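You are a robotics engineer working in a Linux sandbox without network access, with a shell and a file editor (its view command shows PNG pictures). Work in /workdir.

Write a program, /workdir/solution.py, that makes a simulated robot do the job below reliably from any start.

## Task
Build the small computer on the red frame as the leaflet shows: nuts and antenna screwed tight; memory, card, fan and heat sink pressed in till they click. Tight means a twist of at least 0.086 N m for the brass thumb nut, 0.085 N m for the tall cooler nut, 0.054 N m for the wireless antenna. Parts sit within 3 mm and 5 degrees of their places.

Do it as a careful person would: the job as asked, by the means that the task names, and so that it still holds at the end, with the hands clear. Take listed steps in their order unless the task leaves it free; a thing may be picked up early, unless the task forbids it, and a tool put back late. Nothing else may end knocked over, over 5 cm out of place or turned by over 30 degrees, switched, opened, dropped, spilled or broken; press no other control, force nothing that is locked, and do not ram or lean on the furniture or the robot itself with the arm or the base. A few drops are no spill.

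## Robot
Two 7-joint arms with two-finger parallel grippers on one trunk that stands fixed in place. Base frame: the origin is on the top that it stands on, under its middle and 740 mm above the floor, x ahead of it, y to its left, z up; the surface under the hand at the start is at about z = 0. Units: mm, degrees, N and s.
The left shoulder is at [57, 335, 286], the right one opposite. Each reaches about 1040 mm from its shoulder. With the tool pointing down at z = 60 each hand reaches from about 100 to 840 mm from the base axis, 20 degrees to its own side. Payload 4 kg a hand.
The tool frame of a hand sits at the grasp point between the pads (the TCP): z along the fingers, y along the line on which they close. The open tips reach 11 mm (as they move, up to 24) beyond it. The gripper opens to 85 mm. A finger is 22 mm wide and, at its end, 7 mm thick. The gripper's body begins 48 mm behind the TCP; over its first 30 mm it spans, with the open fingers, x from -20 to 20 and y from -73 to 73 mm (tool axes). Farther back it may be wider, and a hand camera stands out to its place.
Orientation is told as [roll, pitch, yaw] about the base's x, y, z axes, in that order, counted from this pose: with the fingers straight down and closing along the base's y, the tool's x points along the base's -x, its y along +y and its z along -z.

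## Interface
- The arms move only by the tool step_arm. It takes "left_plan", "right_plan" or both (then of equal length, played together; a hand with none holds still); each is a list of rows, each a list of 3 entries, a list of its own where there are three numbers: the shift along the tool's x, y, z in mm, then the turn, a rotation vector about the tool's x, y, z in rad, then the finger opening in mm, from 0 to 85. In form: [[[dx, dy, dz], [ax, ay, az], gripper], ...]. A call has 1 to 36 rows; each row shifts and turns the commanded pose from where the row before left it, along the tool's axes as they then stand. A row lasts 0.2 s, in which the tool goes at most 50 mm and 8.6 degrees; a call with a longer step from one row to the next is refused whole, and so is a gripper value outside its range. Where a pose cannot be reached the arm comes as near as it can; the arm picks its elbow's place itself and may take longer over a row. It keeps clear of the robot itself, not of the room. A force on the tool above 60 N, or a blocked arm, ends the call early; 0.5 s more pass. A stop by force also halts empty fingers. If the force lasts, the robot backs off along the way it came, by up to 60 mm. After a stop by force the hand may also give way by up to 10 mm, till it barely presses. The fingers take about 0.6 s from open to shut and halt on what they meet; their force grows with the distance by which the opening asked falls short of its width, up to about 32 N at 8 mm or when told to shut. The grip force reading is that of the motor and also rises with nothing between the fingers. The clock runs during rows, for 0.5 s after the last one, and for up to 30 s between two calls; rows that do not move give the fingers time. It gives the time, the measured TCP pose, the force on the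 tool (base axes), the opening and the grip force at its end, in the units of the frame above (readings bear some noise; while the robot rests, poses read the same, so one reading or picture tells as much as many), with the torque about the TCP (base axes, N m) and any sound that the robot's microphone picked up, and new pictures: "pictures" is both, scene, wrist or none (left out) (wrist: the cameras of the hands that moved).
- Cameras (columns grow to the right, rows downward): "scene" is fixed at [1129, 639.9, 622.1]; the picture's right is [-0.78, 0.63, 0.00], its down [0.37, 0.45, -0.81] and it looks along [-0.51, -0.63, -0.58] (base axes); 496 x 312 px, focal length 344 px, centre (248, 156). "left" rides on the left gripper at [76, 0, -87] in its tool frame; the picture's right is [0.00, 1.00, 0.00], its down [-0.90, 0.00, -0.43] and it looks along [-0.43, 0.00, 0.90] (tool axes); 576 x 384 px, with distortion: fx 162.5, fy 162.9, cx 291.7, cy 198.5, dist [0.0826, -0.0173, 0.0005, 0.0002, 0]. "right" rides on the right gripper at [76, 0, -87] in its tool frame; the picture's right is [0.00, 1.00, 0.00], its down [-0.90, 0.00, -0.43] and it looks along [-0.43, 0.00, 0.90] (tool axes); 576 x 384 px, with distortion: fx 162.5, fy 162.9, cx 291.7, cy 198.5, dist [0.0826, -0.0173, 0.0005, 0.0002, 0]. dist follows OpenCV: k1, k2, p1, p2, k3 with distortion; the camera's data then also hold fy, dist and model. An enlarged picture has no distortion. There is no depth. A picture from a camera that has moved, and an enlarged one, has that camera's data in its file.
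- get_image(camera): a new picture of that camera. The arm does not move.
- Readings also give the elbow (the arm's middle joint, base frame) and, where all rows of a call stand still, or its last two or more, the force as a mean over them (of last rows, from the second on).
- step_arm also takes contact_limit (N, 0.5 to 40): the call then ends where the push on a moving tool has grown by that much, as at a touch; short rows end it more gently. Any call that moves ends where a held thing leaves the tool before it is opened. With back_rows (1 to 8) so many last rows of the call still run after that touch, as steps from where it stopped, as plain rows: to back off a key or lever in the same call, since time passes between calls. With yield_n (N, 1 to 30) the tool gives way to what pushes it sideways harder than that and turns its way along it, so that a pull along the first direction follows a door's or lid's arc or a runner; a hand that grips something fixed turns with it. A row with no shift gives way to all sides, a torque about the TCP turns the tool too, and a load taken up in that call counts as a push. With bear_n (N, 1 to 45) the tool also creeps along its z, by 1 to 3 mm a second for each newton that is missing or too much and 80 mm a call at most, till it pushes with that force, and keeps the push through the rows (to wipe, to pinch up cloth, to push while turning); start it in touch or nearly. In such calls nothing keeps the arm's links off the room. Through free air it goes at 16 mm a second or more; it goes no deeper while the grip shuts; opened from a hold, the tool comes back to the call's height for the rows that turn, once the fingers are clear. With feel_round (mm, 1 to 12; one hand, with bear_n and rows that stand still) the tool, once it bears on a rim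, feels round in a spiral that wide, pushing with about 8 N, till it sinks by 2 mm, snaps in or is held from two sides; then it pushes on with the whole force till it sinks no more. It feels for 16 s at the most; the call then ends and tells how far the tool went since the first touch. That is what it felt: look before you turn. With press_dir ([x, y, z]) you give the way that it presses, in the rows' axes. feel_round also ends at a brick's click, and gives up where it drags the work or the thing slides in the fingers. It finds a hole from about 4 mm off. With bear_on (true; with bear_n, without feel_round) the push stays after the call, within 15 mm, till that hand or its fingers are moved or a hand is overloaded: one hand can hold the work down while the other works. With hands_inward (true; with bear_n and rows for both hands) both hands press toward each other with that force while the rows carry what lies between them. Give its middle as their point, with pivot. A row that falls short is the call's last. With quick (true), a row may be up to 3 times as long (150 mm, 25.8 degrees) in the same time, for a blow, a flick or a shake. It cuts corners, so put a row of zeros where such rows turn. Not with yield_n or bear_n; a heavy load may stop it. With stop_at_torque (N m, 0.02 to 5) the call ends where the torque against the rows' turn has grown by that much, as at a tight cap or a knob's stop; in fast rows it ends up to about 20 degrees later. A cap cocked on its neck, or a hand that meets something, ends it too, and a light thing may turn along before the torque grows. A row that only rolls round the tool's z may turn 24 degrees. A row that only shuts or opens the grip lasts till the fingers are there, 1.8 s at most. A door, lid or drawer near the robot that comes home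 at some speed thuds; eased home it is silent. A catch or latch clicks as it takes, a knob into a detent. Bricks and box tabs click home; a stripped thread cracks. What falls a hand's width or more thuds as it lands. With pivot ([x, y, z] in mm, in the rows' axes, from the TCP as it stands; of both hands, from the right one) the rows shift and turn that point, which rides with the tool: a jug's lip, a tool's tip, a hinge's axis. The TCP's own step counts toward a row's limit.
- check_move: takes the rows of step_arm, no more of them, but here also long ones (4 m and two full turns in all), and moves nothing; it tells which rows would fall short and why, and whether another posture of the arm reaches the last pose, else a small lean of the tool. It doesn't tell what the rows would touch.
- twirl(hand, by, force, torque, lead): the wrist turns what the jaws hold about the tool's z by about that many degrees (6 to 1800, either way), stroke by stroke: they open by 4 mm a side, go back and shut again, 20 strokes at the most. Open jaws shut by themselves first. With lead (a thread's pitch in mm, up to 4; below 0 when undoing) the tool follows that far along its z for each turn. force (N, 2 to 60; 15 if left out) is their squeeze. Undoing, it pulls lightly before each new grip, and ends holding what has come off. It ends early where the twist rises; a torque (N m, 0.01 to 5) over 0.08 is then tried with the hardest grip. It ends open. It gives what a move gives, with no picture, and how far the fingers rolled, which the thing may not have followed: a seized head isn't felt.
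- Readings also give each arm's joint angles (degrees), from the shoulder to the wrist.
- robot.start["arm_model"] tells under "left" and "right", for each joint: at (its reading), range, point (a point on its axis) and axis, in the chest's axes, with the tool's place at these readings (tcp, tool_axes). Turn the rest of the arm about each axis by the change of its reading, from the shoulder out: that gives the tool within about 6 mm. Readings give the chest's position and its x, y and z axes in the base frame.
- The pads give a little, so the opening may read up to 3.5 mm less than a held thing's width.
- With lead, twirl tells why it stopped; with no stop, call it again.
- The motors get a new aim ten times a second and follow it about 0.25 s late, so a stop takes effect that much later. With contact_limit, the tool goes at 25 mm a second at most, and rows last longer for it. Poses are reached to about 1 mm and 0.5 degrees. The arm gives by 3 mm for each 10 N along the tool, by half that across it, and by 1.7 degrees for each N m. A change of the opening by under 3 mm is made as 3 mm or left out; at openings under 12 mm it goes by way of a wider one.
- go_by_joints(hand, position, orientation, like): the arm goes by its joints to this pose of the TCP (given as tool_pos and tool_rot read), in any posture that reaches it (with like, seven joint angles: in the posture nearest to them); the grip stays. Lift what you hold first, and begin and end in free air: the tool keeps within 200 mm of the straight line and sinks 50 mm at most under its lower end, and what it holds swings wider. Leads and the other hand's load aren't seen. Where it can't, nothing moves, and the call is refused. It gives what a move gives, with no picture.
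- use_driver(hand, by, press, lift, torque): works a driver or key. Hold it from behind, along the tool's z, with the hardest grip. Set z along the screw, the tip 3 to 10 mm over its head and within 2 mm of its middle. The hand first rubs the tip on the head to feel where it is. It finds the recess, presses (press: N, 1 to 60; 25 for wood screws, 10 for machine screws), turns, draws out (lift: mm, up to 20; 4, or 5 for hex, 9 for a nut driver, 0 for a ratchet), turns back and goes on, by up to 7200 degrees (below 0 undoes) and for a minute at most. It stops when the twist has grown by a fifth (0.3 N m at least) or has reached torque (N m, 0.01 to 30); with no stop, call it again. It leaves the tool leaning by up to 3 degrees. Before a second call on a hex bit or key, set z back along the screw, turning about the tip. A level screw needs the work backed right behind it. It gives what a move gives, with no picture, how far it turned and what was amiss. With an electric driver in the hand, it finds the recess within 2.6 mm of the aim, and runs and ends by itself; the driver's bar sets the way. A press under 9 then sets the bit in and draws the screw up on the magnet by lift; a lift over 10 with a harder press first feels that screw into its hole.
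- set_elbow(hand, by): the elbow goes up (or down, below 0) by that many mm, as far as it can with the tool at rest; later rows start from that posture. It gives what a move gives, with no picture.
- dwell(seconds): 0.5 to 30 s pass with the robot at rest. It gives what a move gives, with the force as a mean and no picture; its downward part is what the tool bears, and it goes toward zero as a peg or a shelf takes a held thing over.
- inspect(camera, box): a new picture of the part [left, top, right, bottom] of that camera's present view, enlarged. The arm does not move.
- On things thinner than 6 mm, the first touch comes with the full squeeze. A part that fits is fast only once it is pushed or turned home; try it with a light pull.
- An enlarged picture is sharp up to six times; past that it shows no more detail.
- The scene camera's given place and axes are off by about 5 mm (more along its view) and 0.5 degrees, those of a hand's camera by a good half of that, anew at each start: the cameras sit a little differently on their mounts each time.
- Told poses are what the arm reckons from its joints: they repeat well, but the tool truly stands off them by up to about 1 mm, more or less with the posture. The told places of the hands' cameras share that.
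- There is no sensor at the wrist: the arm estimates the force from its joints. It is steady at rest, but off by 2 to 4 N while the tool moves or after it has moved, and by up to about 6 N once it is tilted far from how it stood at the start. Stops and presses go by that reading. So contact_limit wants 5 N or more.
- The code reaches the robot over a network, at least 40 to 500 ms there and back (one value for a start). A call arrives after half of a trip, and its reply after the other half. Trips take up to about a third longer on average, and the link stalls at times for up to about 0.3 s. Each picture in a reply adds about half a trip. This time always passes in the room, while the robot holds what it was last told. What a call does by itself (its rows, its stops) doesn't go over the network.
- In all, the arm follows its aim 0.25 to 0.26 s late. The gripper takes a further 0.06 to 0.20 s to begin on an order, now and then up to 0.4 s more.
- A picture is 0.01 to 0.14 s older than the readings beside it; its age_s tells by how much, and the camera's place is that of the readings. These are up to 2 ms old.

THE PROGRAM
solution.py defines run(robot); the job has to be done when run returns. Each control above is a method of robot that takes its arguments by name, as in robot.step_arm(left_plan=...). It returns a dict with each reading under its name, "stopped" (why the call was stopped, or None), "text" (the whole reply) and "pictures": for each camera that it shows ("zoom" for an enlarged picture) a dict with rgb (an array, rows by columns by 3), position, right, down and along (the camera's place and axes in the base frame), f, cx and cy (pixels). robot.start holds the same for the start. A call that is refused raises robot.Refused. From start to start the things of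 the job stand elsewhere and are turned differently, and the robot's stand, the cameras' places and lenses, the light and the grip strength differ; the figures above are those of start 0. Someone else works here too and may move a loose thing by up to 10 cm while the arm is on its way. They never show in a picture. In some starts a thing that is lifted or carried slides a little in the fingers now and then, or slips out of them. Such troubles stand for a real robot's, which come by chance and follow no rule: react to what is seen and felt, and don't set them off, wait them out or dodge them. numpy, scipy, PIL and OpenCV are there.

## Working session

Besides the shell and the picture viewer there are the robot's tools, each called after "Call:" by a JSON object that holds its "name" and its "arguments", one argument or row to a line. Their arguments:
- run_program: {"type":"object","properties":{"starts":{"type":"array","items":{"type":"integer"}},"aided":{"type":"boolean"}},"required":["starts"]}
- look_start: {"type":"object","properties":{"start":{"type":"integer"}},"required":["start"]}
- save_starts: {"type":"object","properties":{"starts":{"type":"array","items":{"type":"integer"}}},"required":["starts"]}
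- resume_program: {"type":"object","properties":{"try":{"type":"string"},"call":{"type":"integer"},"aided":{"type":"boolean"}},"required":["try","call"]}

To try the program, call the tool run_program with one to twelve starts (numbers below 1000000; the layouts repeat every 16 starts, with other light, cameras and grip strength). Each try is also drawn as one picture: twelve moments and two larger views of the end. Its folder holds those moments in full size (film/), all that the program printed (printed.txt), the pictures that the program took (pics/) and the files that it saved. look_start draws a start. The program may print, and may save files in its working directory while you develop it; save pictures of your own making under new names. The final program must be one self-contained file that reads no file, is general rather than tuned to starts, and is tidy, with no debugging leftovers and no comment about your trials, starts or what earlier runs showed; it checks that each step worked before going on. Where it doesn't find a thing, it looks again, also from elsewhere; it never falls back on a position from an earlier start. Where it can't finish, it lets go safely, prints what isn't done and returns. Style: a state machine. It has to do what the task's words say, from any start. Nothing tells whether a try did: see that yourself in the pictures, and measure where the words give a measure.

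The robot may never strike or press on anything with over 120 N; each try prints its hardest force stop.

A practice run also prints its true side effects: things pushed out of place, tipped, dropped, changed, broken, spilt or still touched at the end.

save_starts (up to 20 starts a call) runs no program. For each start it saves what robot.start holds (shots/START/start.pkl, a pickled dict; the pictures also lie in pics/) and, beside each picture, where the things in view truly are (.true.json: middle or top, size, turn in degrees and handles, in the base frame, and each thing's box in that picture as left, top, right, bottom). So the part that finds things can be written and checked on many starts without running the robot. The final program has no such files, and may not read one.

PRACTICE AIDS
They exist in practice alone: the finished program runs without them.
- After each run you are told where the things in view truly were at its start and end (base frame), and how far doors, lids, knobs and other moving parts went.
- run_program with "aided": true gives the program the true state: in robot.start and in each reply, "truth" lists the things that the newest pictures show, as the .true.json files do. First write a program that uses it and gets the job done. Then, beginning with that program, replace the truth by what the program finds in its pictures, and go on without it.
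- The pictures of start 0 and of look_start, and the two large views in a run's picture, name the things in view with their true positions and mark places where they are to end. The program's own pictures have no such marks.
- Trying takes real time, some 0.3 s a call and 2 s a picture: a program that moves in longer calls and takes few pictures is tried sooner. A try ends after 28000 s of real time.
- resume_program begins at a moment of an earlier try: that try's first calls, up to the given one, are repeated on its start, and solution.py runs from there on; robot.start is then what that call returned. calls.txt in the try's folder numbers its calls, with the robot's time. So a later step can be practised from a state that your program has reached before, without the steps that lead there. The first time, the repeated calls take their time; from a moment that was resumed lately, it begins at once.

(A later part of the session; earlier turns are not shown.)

```bash
cd /workdir && ls && wc -l src/*.py && cat build.sh && cat src/a_geom.py src/b_shapes.py
```

```text
__pycache__
ba.py
build.sh
cal4.pkl
dev.py
lib0.py
m1.pkl
m1.py
m2.pkl
m2.py
m3.pkl
m3.py
m4.py
meas.py
mont.py
pics
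runs
shots
solution.py
src
start0
t1.py
t_collect.py
v
  214 src/a_geom.py
   94 src/b_shapes.py
  157 src/c_view.py
   62 src/d_tint.py
  155 src/e_arm.py
   44 src/f_setup.py
  726 total
#!/bin/sh
cd /workdir; cat src/*.py $1 > solution.py; python3 -m py_compile solution.py
"""Builds the small computer on the red frame, in the order of the leaflet."""
import itertools
from dataclasses import dataclass, field

import cv2
import numpy as np
from scipy.spatial.transform import Rotation

# --------------------------------------------------------------------------
# Geometry. Poses are 4 x 4 matrices; lengths are in mm, angles in degrees.
# --------------------------------------------------------------------------

X, Y, Z = np.eye(3)
DOWNWARD = np.diag([-1.0, 1.0, -1.0, 1.0])


def shift(x, y=None, z=None):
    pose = np.eye(4)
    pose[:3, 3] = x if y is None else (x, y, z)
    return pose


def turn(axis, degrees=1.0):
    pose = np.eye(4)
    pose[:3, :3] = cv2.Rodrigues(np.radians(degrees) * np.asarray(axis, float))[0]
    return pose


def inverse(pose):
    return np.linalg.inv(pose)


def carry(pose, points):
    return np.asarray(points, float) @ pose[:3, :3].T + pose[:3, 3]


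def unit(vectors):
    vectors = np.asarray(vectors, float)
    return vectors / np.maximum(np.linalg.norm(vectors, axis=-1, keepdims=True), 1e-9)


def nudged(pose, step):
    """The pose shifted by step[:3] and turned about its own origin by step[3:], in base axes."""
    out = turn(step[3:6]) @ pose
    out[:3, 3] = pose[:3, 3] + step[:3]
    return out


def gap(start, end):
    """The step that takes one pose to another, as nudged() reads it."""
    spin = Rotation.from_matrix(end[:3, :3] @ start[:3, :3].T).as_rotvec(degrees=True)
    return np.concatenate([end[:3, 3] - start[:3, 3], spin])


def apart(a, b):
    """Distance and angle between two poses."""
    step = gap(a, b)
    return np.linalg.norm(step[:3]), np.linalg.norm(step[3:])


def angle_between(a, b):
    return np.degrees(np.arccos(np.clip(unit(a) @ unit(b), -1, 1)))


def heading(vector):
    return np.degrees(np.arctan2(vector[1], vector[0]))


def wrapped(degrees):
    return (degrees + 180) % 360 - 180


def axes_pose(origin, y_axis, z_axis):
    """The pose with this z axis and, as nearly as possible, this y axis."""
    z_axis = unit(z_axis)
    x_axis = unit(np.cross(y_axis, z_axis))
    pose = shift(origin)
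    pose[:3, :3] = np.column_stack([x_axis, np.cross(z_axis, x_axis), z_axis])
    return pose


def raised(pose, height):
    return shift(0, 0, height) @ pose


def at_height(pose, z):
    return raised(pose, z - pose[2, 3])


def piercing(pose, boxes, points, eye, margin=0.2):
    """Which lines of sight from the points to the eye pass through one of the boxes (given in pose's frame)."""
    if not len(boxes) or not len(points):
        return np.zeros(len(points), bool)
    back = inverse(pose)
    start = carry(back, points)[:, None]
    way = carry(back, eye) - start
    way = np.where(np.abs(way) < 1e-9, 1e-9, way)
    a, b = (boxes[:, 0] + margin - start) / way, (boxes[:, 1] - margin - start) / way
    enter, leave = np.minimum(a, b).max(2), np.maximum(a, b).min(2)
    return ((enter < leave) & (leave > 0) & (enter < 1)).any(1)


class Shape:
    """A rigid thing as the cameras see it: edges to fit, solids that hide, and coloured surface spots."""

    def __init__(self, spacing=2.0):
        self.spacing = spacing
        self.points, self.tangents = np.zeros((0, 3)), np.zeros((0, 3))
        self.solids = np.zeros((0, 2, 3))
        self.rods = []
        self.spots, self.tints = np.zeros((0, 3)), []

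    def _edge(self, points, tangents):
        self.points = np.vstack([self.points, points])
        self.tangents = np.vstack([self.tangents, np.broadcast_to(tangents, points.shape)])

    def line(self, a, b):
        a, b = np.array(a, float), np.array(b, float)
        count = max(2, round(np.linalg.norm(b - a) / self.spacing))
        share = np.linspace(0, 1, count + 2)[1:-1, None]
        self._edge(a + share * (b - a), unit(b - a))

    def outline(self, corners):
        for a, b in zip(corners, corners[1:] + corners[:1]):
            self.line(a, b)

    def square(self, xs, ys, z):
        self.outline([(xs[0], ys[0], z), (xs[1], ys[0], z), (xs[1], ys[1], z), (xs[0], ys[1], z)])

    def ring(self, centre, radius, across=(X, Y)):
        count = max(14, round(2 * np.pi * radius / self.spacing))
        angles = np.linspace(0, 2 * np.pi, count, endpoint=False)[:, None]
        cos, sin = np.cos(angles), np.sin(angles)
        self._edge(centre + radius * (cos * across[0] + sin * across[1]), cos * across[1] - sin * across[0])

    def paint(self, tint, xs, ys, zs, pitch=None):
        """Spots of one colour on a grid over a flat patch."""
        pitch = pitch or 2.5 * self.spacing
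        grid = [np.linspace(lo, hi, 2 * max(1, round((hi - lo) / pitch)) + 1)[1::2] for lo, hi in (xs, ys, zs)]
        self.dab(tint, list(itertools.product(*grid)))

    def dab(self, tint, spots):
        self.spots = np.vstack([self.spots, spots])
        self.tints += [tint] * len(spots)

    def solid(self, xs, ys, zs):
        self.solids = np.vstack([self.solids, np.transpose([xs, ys, zs])[None]])

    def box(self, xs, ys, zs, tint=None, foot=True):
        self.solid(xs, ys, zs)
        self.square(xs, ys, zs[1])
        if foot:
            self.square(xs, ys, zs[0])
        if zs[1] - zs[0] > 5:
            for x, y in itertools.product(xs, ys):
                self.line((x, y, zs[0]), (x, y, zs[1]))
        for axis, end in itertools.product(range(3), range(2)) if tint else ():
            spans = [xs, ys, zs]
            spans[axis] = (spans[axis][end],) * 2
            self.paint(tint, *spans)

    def well(self, xs, ys, zs, inner_xs, inner_ys, tint=None):
        """Four walls round an opening."""
        for wall in (((xs[0], inner_xs[0]), ys), ((inner_xs[1], xs[1]), ys),
                     (xs, (ys[0], inner_ys[0])), (xs, (inner_ys[1], ys[1]))):
            self.solid(*wall, zs)
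            if tint:
                self.paint(tint, *wall, (zs[1], zs[1]))
        self.square(xs, ys, zs[1])
        self.square(xs, ys, zs[0])
        self.square(inner_xs, inner_ys, zs[1])

    def rod(self, x, y, zs, radius, tint=None, rims=(0, 1)):
        """A round bar along z."""
        self.rods.append((x, y, *zs, radius))
        for angle in np.radians([15, 35, 55, 75]):
            a, b = radius * np.cos(angle), radius * np.sin(angle)
            self.solid((x - a, x + a), (y - b, y + b), zs)
        for end in rims:
            self.ring(np.array([x, y, zs[end]]), radius)
        if tint:
            heights = np.linspace(*zs, 2 * max(1, round((zs[1] - zs[0]) / 5)) + 1)[1::2]
            self.dab(tint, [(x + radius * np.cos(a), y + radius * np.sin(a), z)
                            for a in np.radians(range(0, 360, 40)) for z in heights])

    def edges(self, eye):
        """Edge points and their directions, with the outlines that the rods show to this eye."""
        points, tangents = [self.points], [self.tangents]
        for x, y, low, high, radius in self.rods:
            offset = eye[:2] - (x, y)
            distance = np.linalg.norm(offset)
            if distance > 2 * radius:
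                heights = np.linspace(low, high, max(3, round((high - low) / self.spacing)) + 2)[1:-1]
                for side in (-1, 1):
                    angle = np.arctan2(offset[1], offset[0]) + side * np.arccos(radius / distance)
                    points.append([(x + radius * np.cos(angle), y + radius * np.sin(angle), z) for z in heights])
                    tangents.append(np.tile(Z, (len(heights), 1)))
        return np.vstack(points), np.vstack(tangents)

    @property
    def bounds(self):
        return np.array([self.solids[:, 0].min(0), self.solids[:, 1].max(0)])

    @property
    def middle(self):
        return self.bounds.mean(0)

    @property
    def corners(self):
        return np.array([corner for box in self.solids for corner in itertools.product(*box.T)])


def span(middle, size):
    return middle - size / 2, middle + size / 2


# --------------------------------------------------------------------------
# The things. Each shape has its origin at the middle of its foot, and the axes that it has in the finished computer.
# --------------------------------------------------------------------------

MAT_TOP = 6.0
PLATE_TOP = 14.0
BOARD_SEAT = 24.0
POSTS = ((-75, -75), (75, 75), (75, -75), (-77, 27))


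def frame_shape():
    """The red frame; its origin is on the table, under the middle of the motherboard's place."""
    shape = Shape(3.0)
    shape.solid((-99, 99), (-94, 194), (MAT_TOP, PLATE_TOP))
    shape.square((-99.1, 99.1), (-94, 193.8), PLATE_TOP)
    shape.paint('red', (-99, 99), (-94, 194), (PLATE_TOP, PLATE_TOP), 12)
    for xs, ys in (((-108, -104), (-94, 194)), ((104, 108), (-94, 194)), ((-99, 99), (-103, -99)), ((-99, 99), (199, 203))):
        shape.paint('mat', xs, ys, (MAT_TOP, MAT_TOP), 8)
    shape.well(span(-40.1, 106.6), span(147.7, 61), (PLATE_TOP, 21.7), span(-40.1, 101), span(147.7, 55.2), 'black')
    for x in (41.9, 81.8):
        shape.well(span(x, 13.9), span(147.6, 76.6), (PLATE_TOP, 35.5), span(x, 8.4), span(147.6, 71.4), 'black')
    shape.spacing = 1.0
    for index, (x, y) in enumerate(POSTS):
        shape.rod(x, y, (PLATE_TOP, BOARD_SEAT - 0.3), 3.25, rims=(1,))
        shape.rod(x, y, (BOARD_SEAT, 34.0 if index < 2 else 27.5), 2.0 if index < 2 else 1.8, rims=(1,))
    return shape


def board_shape():
    shape, top = Shape(2.0), 1.6
    shape.solid((-85, 85), (-85, 85), (0, top))
    shape.square((-85.1, 85.1), (-85.1, 85.1), top)
    for xs, ys in (((-84, -52), (-60, 38)), ((2, 84), (-24, 38)), ((-70, 52), (52, 64)), ((52, 84), (-68, -56))):
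        shape.paint('green', xs, ys, (top, top), 8)
    for y in (45.9, 69.9):
        shape.well(span(-12.9, 139.1), span(y, 9.0), (top, 8.3), span(-12.9, 130.5), span(y, 2.2), 'white')
    shape.well(span(62, 9), span(-10, 93), (top, 9.0), span(62, 4.2), span(-10, 87.8), 'black')
    shape.solid(span(36.2, 26), span(-40, 26), (top, 2.5))
    shape.square(span(36.2, 12.3), span(-40, 12.3), 2.6)
    shape.box(span(-2.5, 74), span(-74, 21.2), (top, 31.4))
    shape.solid(span(-25, 46.8), span(-5, 46.8), (top, 4.7))
    shape.square(span(-25, 46.8), span(-5, 46.8), top)
    shape.square(span(-25, 38.3), span(-5, 38.3), 4.8)
    for side in (-1, 1):
        shape.solid(span(-25, 46.8), span(-5 + 22 * side, 2.8), (top, 7.3))
        shape.line((-48.4, -5 + 23.4 * side, 7.3), (-1.6, -5 + 23.4 * side, 7.3))
    shape.spacing = 1.2
    for x, y in POSTS:
        shape.ring(np.array([x, y, top]), 5.2)
        shape.ring(np.array([x, y, top]), 2.5)
    for x in (-65, 15):
        shape.rod(x, -5, (top, 9.2), 3.1, rims=(1,))
        shape.rod(x, -5, (9.2, 23.4), 2.0, rims=(1,))
    for index in range(7):
        shape.rod(-55.7 + 9.93 * index, -50, (top, 8.7), 2.45, rims=(1,))
    shape.rod(-30.3, -74.6, (31.4, 36.5), 2.95)
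    return shape


def pads_shape(opening):
    """The outlines of the finger pads, in the tool's frame."""
    shape, tip = Shape(1.5), tip_reach(opening)
    for side in (-1, 1):
        inner, grey, outer = (side * (opening / 2 + depth) for depth in (0, 1.3, 6.5))
        shape.line((11, grey, tip - 30), (11, grey, tip - 6))
        shape.line((11, outer, tip - 30), (11, outer, tip - 6))
        shape.line((9.7, grey, tip - 1.3), (9.7, outer, tip - 1.3))
        shape.line((6, inner, tip), (-6, inner, tip))
        shape.line((-11, inner, tip - 6), (-11, inner, tip - 25))
    return shape


def tip_reach(opening):
    """How far the finger tips stand beyond the TCP."""
    return np.sqrt(57.15 ** 2 - (opening / 2 - 4.9) ** 2) - 32.6


def hand_solids(opening):
    """Boxes round the fingers, their links and the gripper's body, in the tool's frame."""
    tip, half = tip_reach(opening), opening / 2
    boxes = [[(-21, -50, -100), (21, 50, -48)], [(-40, -40, -150), (40, 40, -62)]]
    for xs, ys, zs in (((-11, 11), (half, half + 7), (tip - 38, tip)),
                       ((-8, 8), (half + 6, half + 11), (tip - 14, tip - 5)),
                       ((-8, 8), (half + 6, half + 14), (tip - 38, tip - 14)),
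                       ((-14, 14), (half + 3, half + 24), (tip - 55, tip - 33)),
                       ((-20, 20), (max(half - 20, 3), max(half + 28, 55)), (-70, tip - 48))):
        for low, high in (ys, (-ys[1], -ys[0])):
            boxes.append([(xs[0], low, zs[0]), (xs[1], high, zs[1])])
    return np.array(boxes, float)


FRAME, BOARD = frame_shape(), board_shape()
```

```bash
cd /workdir && cat src/c_view.py src/d_tint.py
```

```text
# --------------------------------------------------------------------------
# Pictures, and fitting shapes to them.
# --------------------------------------------------------------------------

class View:
    """One picture with its camera; for a hand's camera also the hand's pose and opening."""

    def __init__(self, picture, mount=np.eye(4), tool=None, opening=85.0):
        self.rgb = picture['rgb']
        self.height, self.width = self.rgb.shape[:2]
        self.focal = np.array([picture['f'], picture.get('fy', picture['f'])])
        self.centre = np.array([picture['cx'], picture['cy']]) - 0.5
        self.bend = np.asarray(picture.get('dist', np.zeros(5)), float)
        self.told = axes_pose(picture['position'], picture['down'], picture['along'])
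        self.pose = self.told @ mount
        self.tool, self.opening = tool, opening
        self.smooth = cv2.GaussianBlur(self.rgb.astype(np.float32), (0, 0), 0.8)
        self._tints = {}

    @property
    def eye(self):
        return self.pose[:3, 3]

    def project(self, points, pose=None):
        pose = self.pose if pose is None else pose
        local = (points - pose[:3, 3]) @ pose[:3, :3]
        flat = local[..., :2] / np.maximum(local[..., 2:], 1.0)
        if self.bend.any():
            square = np.minimum((flat ** 2).sum(-1, keepdims=True), 4.0)
            flat = flat * (1 + self.bend[0] * square + self.bend[1] * square ** 2)
        return self.centre + self.focal * flat

    def on_level(self, pixels, z):
        """Where the lines of sight through these pixels meet the level z."""
        flat = bent = (np.asarray(pixels, float) - self.centre) / self.focal
        for _ in range(8 * self.bend.any()):
            square = np.minimum((flat ** 2).sum(-1, keepdims=True), 4.0)
            flat = bent / (1 + self.bend[0] * square + self.bend[1] * square ** 2)
        rays = np.concatenate([flat, np.ones_like(flat[..., :1])], -1) @ self.pose[:3, :3].T
        return self.eye + rays * (z - self.eye[2]) / np.minimum(rays[..., 2:], -1e-3)

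    def scale(self, point):
        """Pixels per mm at a point."""
        return self.focal[0] / max((point - self.eye) @ self.pose[:3, 2], 20.0)

    def sees(self, points, others=(), fingers=True):
        """Which points lie in the picture with neither the hand nor the other things in front."""
        pixels = self.project(points)
        clear = ((pixels > 3) & (pixels < (self.width - 4, self.height - 4))).all(-1)
        if self.tool is not None and fingers:
            clear &= ~piercing(self.tool, hand_solids(self.opening), points, self.eye, -0.8)
        for shape, pose in others:
            clear &= ~piercing(pose, shape.solids, points, self.eye, -0.5)
        return clear

    def tint(self, name):
        """A map, from 0 to 1, of how well each pixel shows this colour."""
        if name not in self._tints:
            self._tints[name] = tint_map(self.smooth, name)
        return self._tints[name]


def sample(image, pixels):
    """Interpolated values of an image at pixels given in an array of any shape."""
    flat = pixels.reshape(-1, 2).astype(np.float32)
    rows = np.resize(flat, (len(flat) // 512 + 1, 512, 2))
    values = cv2.remap(image, rows, None, cv2.INTER_LINEAR, borderMode=cv2.BORDER_REPLICATE)
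    return values.reshape(-1, *image.shape[2:])[:len(flat)].reshape(*pixels.shape[:-1], *image.shape[2:])


def visible_edges(shape, pose, view, others=(), fingers=True):
    """The edge points in sight (in the shape's frame), their pixels and the edges' normals in the picture."""
    points, tangents = shape.edges(carry(inverse(pose), view.eye))
    placed = carry(pose, points)
    keep = view.sees(placed, others, fingers)
    keep[keep] = ~piercing(pose, shape.solids, placed[keep], view.eye)
    pixels = view.project(placed[keep])
    along = unit(view.project(carry(pose, points[keep] + 0.1 * tangents[keep])) - pixels)
    return points[keep], pixels, along[:, ::-1] * (1, -1)


def edge_profiles(view, pixels, normals, reach):
    """The steps in colour along each normal, at every half pixel: their offsets, sizes and clearness."""
    offsets = np.arange(-np.ceil(reach) - 1.5, np.ceil(reach) + 1.6, 0.5)
    along = normals[:, ::-1] * (1, -1)
    spots = (pixels[:, None, None] + offsets[None, :, None, None] * normals[:, None, None]
             + np.array([-1.5, 0, 1.5])[None, None, :, None] * along[:, None, None])
    colours = sample(view.smooth, spots).mean(2)
    size = np.linalg.norm(colours[:, 2:] - colours[:, :-2], axis=2)
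    return offsets[1:-1], size, np.tanh(size / (7 + 0.07 * colours[:, 1:-1].mean(2)))


def match_edges(view, pixels, normals, reach):
    """For each point, how far along its normal the likeliest edge lies, and how clear that edge is."""
    offsets, size, clear = edge_profiles(view, pixels, normals, reach)
    before, here, after = size[:, :-2], size[:, 1:-1], size[:, 2:]
    peak = (here >= before) & (here > after)
    merit = peak * clear[:, 1:-1] * here ** 0.3 * np.exp(-(offsets[1:-1] / reach) ** 2)
    rows, best = np.arange(len(pixels)), merit.argmax(1)
    a, b, c = before[rows, best], here[rows, best], after[rows, best]
    fine = np.clip(0.25 * (a - c) / np.minimum(a - 2 * b + c, -1e-6), -0.5, 0.5)
    return offsets[1:-1][best] + fine, clear[:, 1:-1][rows, best] * peak[rows, best]


@dataclass
class Sighting:
    """A shape in a picture. place(x) gives the shape's pose and the camera's pose for the unknowns x."""
    shape: Shape
    view: View
    place: object
    others: tuple = ()
    fingers: bool = True


def adjust(sightings, sigma, reaches):
    """Moves the unknowns (prior: zero, give or take sigma) till the shapes' edges lie on the pictures' edges.

    Returns the unknowns and the share of the visible edges that found support.
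    """
    sigma = np.asarray(sigma, float)
    x, support = np.zeros(len(sigma)), 0.0
    for reach in reaches:
        slopes, misses, weights, limits = [], [], [], []
        for item in sightings:
            pose, camera = item.place(x)
            seen_as = item.view.pose @ inverse(camera) @ pose
            points, pixels, normals = visible_edges(item.shape, seen_as, item.view, item.others, item.fingers)
            if len(points) < 4:
                continue
            limit = max(1.5, reach * item.view.scale(carry(seen_as, points.mean(0))))
            miss, weight = match_edges(item.view, pixels, normals, limit)
            moved = [item.place(x + 0.01 * axis) for axis in np.eye(len(x))]
            slopes.append(np.column_stack([
                ((item.view.project(carry(p, points), c) - pixels) * normals).sum(1) / 0.01 for p, c in moved]))
            misses.append(miss)
            weights.append(weight ** 2)
            limits.append(np.full(len(miss), limit))
        if not misses:
            return x, 0.0
        slope, miss, weight, limit = (np.concatenate(v) for v in (slopes, misses, weights, limits))
        step = np.zeros(len(x))
        for _ in range(6):
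            trust = 0.3 * weight / (1 + ((miss - slope @ step) / (0.4 * limit)) ** 2) ** 2
            step = np.linalg.solve(slope.T @ (slope * trust[:, None]) + np.diag(sigma ** -2),
                                   slope.T @ (trust * miss) - x / sigma ** 2)
        x = x + step
        support = np.mean((np.abs(miss - slope @ step) < 0.8 * limit) & (weight > 0.15))
    return x, support


def fit(shape, pose, views, sigma, others=(), reaches=(2.0, 1.4, 1.0, 0.7, 0.5, 0.4)):
    """The pose near this one that suits the pictures best, and its share of supported edges."""
    sightings = [Sighting(shape, view, lambda x, view=view: (nudged(pose, x), view.pose), others) for view in views]
    x, support = adjust(sightings, sigma, reaches)
    return nudged(pose, x), support


def ramp(values, low, high):
    return np.clip((values - low) / (high - low), 0, 1)


def tint_map(rgb, name):
    hue, saturation, value = cv2.split(cv2.cvtColor(rgb / 255, cv2.COLOR_RGB2HSV))

    def near(middle, width):
        return 1 - ramp(np.abs(wrapped(hue - middle)), width, width + 8)

    if name == 'red':
        return near(4, 10) * ramp(saturation, 0.5, 0.62) * ramp(value, 0.1, 0.2)
    if name == 'mat':
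        return near(200, 14) * ramp(saturation, 0.15, 0.3) * ramp(value, 0.1, 0.2)
    if name == 'black':
        return 1 - ramp(value, 0.18, 0.3)
    raise KeyError(name)


def edge_strength(view, pixels, normals, width):
    """How clear an edge lies across each normal, in a picture blurred by that many pixels."""
    key = round(2 * width) / 2
    if key not in view._tints:
        view._tints[key] = cv2.GaussianBlur(view.smooth, (0, 0), max(key, 0.5))
    offset = (0.5 + key) * normals
    a, b = sample(view._tints[key], pixels + offset), sample(view._tints[key], pixels - offset)
    return np.tanh(np.linalg.norm(a - b, axis=-1) / (14 + 0.1 * (a + b).mean(-1)))


def likeness(shape, pose, views, offsets, blur, others=(), most=160):
    """How well the colours and the edges of the shape show at this pose, shifted by each offset."""
    colour, edge, counts = np.zeros(len(offsets)), np.zeros(len(offsets)), np.zeros(2)
    tints = np.array(shape.tints)
    for view in views:
        spots = carry(pose, shape.spots)
        keep = np.flatnonzero(view.sees(spots, others))
        keep = keep[::1 + len(keep) // (2 * most)]
        keep = keep[~piercing(pose, shape.solids, spots[keep], view.eye)]
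        for tint in set(tints[keep]):
            chosen = spots[keep[tints[keep] == tint]]
            colour += sample(view.tint(tint), view.project(chosen + offsets[:, None])).sum(1)
        points, _, normals = visible_edges(shape, pose, view, others)
        stride = 1 + len(points) // most
        if len(points):
            pixels = view.project(carry(pose, points[::stride]) + offsets[:, None])
            edge += edge_strength(view, pixels, normals[::stride], blur * view.scale(pose[:3, 3])).sum(1)
        counts += len(keep), len(points[::stride])
    return colour / max(counts[0], 10), edge / max(counts[1], 20)


def search(shape, poses, views, radius, pitch, heights=(0,), others=()):
    """The best of these poses, each shifted about on a grid, and its score."""
    steps = pitch * np.arange(-round(radius / pitch), round(radius / pitch) + 1)
    offsets = np.array(list(itertools.product(steps, steps, heights)), float)
    best = (-1.0, None)
    for pose in poses:
        score = np.mean(likeness(shape, pose, views, offsets, pitch / 3, others), 0)
        if score.max() > best[0]:
            best = (score.max(), shift(offsets[score.argmax()]) @ pose)
    return best[1], best[0]
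```

```bash
cd /workdir && cat src/e_arm.py src/f_setup.py src/t_collect.py
```

```text
# --------------------------------------------------------------------------
# The arms.
# --------------------------------------------------------------------------

class Trouble(Exception):
    """A step didn't work out."""


class Arm:
    """One arm with its gripper and its camera."""

    WRIST = 309.5      # from the TCP back to the wrist's middle
    REACH = 728.0      # from the shoulder to the wrist, with the elbow still a little bent

    def __init__(self, robot, name):
        self.robot, self.name = robot, name
        self.side = 1 if name == 'left' else -1
        start = robot.start
        self.shoulder = np.add(start['chest position'], start['arm_model'][name]['point'][1])
        self.note(start)
        self.aim, self.samples = self.pose, 1
        self.asked = 85.0
        self.lens = View(start['pictures'][name])
        self.told_mount = inverse(self.pose) @ self.lens.told
        self.mount_error = np.eye(4)

    # -- readings

    def note(self, reply):
        position, angles = reply[self.name + '_tool_pos'], reply[self.name + '_tool_rot']
        self.pose = shift(position)
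        self.pose[:3, :3] = Rotation.from_euler('xyz', angles, degrees=True).as_matrix() @ DOWNWARD[:3, :3]
        self.opening = reply[self.name + '_grip_width']
        self.force = np.array(reply[self.name + '_force'])
        self.torque = np.array(reply[self.name + '_ft_torque'])
        self.joints = np.array(reply[self.name + '_joint angles'])
        self.said = reply['text']

    def resync(self):
        self.aim, self.samples = self.pose, 1

    # -- reach

    def wrist(self, pose):
        return pose[:3, 3] - self.WRIST * pose[:3, 2]

    def stretch(self, pose):
        return np.linalg.norm(self.wrist(pose) - self.shoulder)

    def swivel(self, pose):
        """How far the hand is rolled from where its camera faces the shoulder; the last joint allows 0 to 360."""
        outward = self.wrist(pose) - self.shoulder
        upright = axes_pose((0, 0, 0), np.cross(Z, outward), pose[:3, 2])
        return (-self.side * heading(upright[:3, :3].T @ pose[:3, 0])) % 360

    def can_reach(self, pose, limit=REACH):
        return self.stretch(pose) <= limit and 14 <= self.swivel(pose) <= 335

    def drawn_in(self, pose, limit=REACH - 4):
        """The pose, moved level toward the shoulder as far as is needed to reach it."""
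        outward = self.wrist(pose) - self.shoulder
        excess = np.linalg.norm(outward[:2]) - np.sqrt(max(limit ** 2 - outward[2] ** 2, 1.0))
        return shift(-max(excess, 0) * unit(outward * (1, 1, 0))) @ pose

    def facing(self, position, swivel):
        """The pose with the fingers straight down and the hand rolled to this swivel."""
        return shift(position) @ turn(Z, heading(np.subtract(position, self.shoulder)) + self.side * swivel) @ DOWNWARD

    # -- moves

    def rows(self, poses, step, spin=8.0):
        rows, here = [], self.aim
        for goal in poses:
            distance, angle = apart(here, goal)
            count = max(1, int(np.ceil(max(distance / step, angle / spin))))
            stride = gap(here, goal) / count
            for _ in range(count):
                axes = here[:3, :3].T
                rows.append([(axes @ stride[:3]).tolist(), np.radians(axes @ stride[3:]).tolist(), self.asked])
                here = nudged(here, stride)
        return rows

    def play(self, rows, **options):
        """Runs rows; returns why they were cut short, or None."""
        for first in range(0, len(rows), 36):
            reply = self.robot.step_arm(**{self.name + '_plan': rows[first:first + 36]}, **options)
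            self.note(reply)
            if reply['stopped']:
                return reply['stopped']
        return None

    def rest_rows(self, count):
        return [[[0, 0, 0], [0, 0, 0], self.asked]] * count

    def move(self, *poses, step=40.0, rest=0, opening=None, **options):
        """Goes through the poses in straight lines; returns why it was cut short, or None."""
        if opening is not None:
            self.asked = float(np.clip(opening, 0, 85))
        stopped = self.play(self.rows(poses, step) + self.rest_rows(rest), **options)
        distance, angle = apart(self.pose, poses[-1])
        if stopped or distance > 4 or angle > 2:
            self.resync()
        else:
            # The rows count from the commanded pose, which the readings show only to within the joints' play.
            self.samples = min(self.samples + 1, 3)
            self.aim = nudged(poses[-1], gap(poses[-1], self.pose) / self.samples)
        return stopped

    def go(self, *poses, **options):
        """A move through free air, which has to arrive."""
        stopped = self.move(*poses, **options)
        if not stopped and apart(self.pose, poses[-1])[0] > 3:
            stopped = self.move(poses[-1], step=15)
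        distance, angle = apart(self.pose, poses[-1])
        if stopped or distance > 6 or angle > 3:
            raise Trouble(f'the {self.name} arm did not arrive ({stopped or "out of reach"})')

    def sweep(self, start, end):
        """Poses from start to end, along which the hand rolls the way that its last joint allows."""
        now = self.swivel(start)
        now -= 360 * round((now - (180 - self.joints[6])) / 360)
        roll = self.swivel(end) - now
        poses = []
        for share in np.linspace(0, 1, 2 + int(max(abs(roll) / 30, apart(start, end)[0] / 120)))[1:-1]:
            position = start[:3, 3] + share * (end[:3, 3] - start[:3, 3])
            axis = unit(start[:3, 2] + share * (end[:3, 2] - start[:3, 2]))
            upright = axes_pose(position, np.cross(Z, position - self.WRIST * axis - self.shoulder), axis)
            poses.append(self.drawn_in(upright @ turn(Z, -self.side * (now + share * roll))))
        return poses + [end]

    # -- pictures

    def view_of(self, picture):
        view = View(picture, self.mount_error, opening=self.opening)
        view.tool = view.told @ inverse(self.told_mount)
        return view

    def camera(self, pose):
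        return pose @ self.told_mount @ self.mount_error

    def look(self, box):
        return self.view_of(self.robot.inspect(camera=self.name, box=[round(v) for v in box])['pictures']['zoom'])

    def look_at(self, points, margin=10.0):
        """An enlarged picture that takes in these points."""
        camera = self.camera(self.pose)
        pixels = self.lens.project(np.atleast_2d(points), camera)
        size = np.array([self.lens.width, self.lens.height])
        spare = margin * self.lens.focal[0] / np.linalg.norm(np.mean(np.atleast_2d(points), 0) - camera[:3, 3])
        low, high = np.clip(pixels.min(0) - spare, 0, size), np.clip(pixels.max(0) + spare, 0, size)
        half = size * np.clip(((high - low) / size).max(), 1 / 6, 0.8) / 2
        middle = np.clip((low + high) / 2, half, size - half)
        return self.look([*(middle - half), *(middle + half)])


# --------------------------------------------------------------------------
# Finding the frame, and where the hands' cameras truly sit.
# --------------------------------------------------------------------------

def blobs(view, tint, level, smallest):
    """Middles (on that level) and areas in mm2 of the patches of one colour, the largest first."""
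    count, _, stats, middles = cv2.connectedComponentsWithStats((view.tint(tint) > 0.5).astype(np.uint8))
    points = view.on_level(middles[1:], level)
    found = [(point, pixels / view.scale(point) ** 2) for point, pixels in zip(points, stats[1:, cv2.CC_STAT_AREA])]
    return sorted((item for item in found if item[1] >= smallest), key=lambda item: -item[1])


def spot_frame(views):
    """The frame's rough pose from wide pictures, or None."""
    best, best_score = None, 0.45
    for view in views:
        for point, _ in blobs(view, 'red', PLATE_TOP, 12000)[:2]:
            poses = [shift(*point[:2], 0) @ turn(Z, yaw) @ shift(*-FRAME.middle[:2], 0) for yaw in range(0, 360, 10)]
            pose, score = search(FRAME, poses, views, 60, 12)
            if score > best_score:
                best, best_score = pose, score
    return best


def calibrate(arm, frame, views, pad_views):
    """Fits the camera's mounting to the frame, seen from several sides, and to the finger pads."""
    whole = [frame @ shift(FRAME.middle) @ turn(Z, yaw) @ shift(-FRAME.middle)
             for yaw in (-8, -4, 0, 4, 8, 172, 176, 180, 184, 188)]
    frame = search(FRAME, whole, views[:1], 20, 4, heights=range(-20, 21, 5))[0]
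    frame = fit(FRAME, frame, views[:1], (9, 9, 9, 0.5, 0.5, 3), reaches=(6, 5, 4, 3, 2, 1.5))[0]
    closer = frame[2, 3] / -views[0].told[2, 2]
    frame = shift(closer * views[0].told[:3, 2]) @ frame
    frame = shift(*frame[:2, 3], 0) @ turn(Z, heading(frame[:3, 0]))
    error, support = shift(0, 0, closer), 0.0
    for with_pads, height, reaches in ((False, 0.1, (7, 6, 5, 4, 3, 2, 1.5, 1)), (True, 1.0, (1.5, 1.2, 1, 0.7, 0.5, 0.4))):
        sightings = [Sighting(FRAME, view, lambda x, view=view: (nudged(frame, x[6:]), view.told @ nudged(error, x)))
                     for view in views]
        sightings += [Sighting(pads_shape(view.opening), view, lambda x, view=view: (view.tool, view.told @ nudged(error, x)),
                               fingers=False) for view in pad_views if with_pads]
        x, support = adjust(sightings, (3, 3, 3, 0.4, 0.4, 0.4, 5, 5, height, 0.1, 0.1, 1), reaches)
        error, frame = nudged(error, x), nudged(frame, x[6:])
    return error, frame, supportcat: src/t_collect.py: No such file or directory
```

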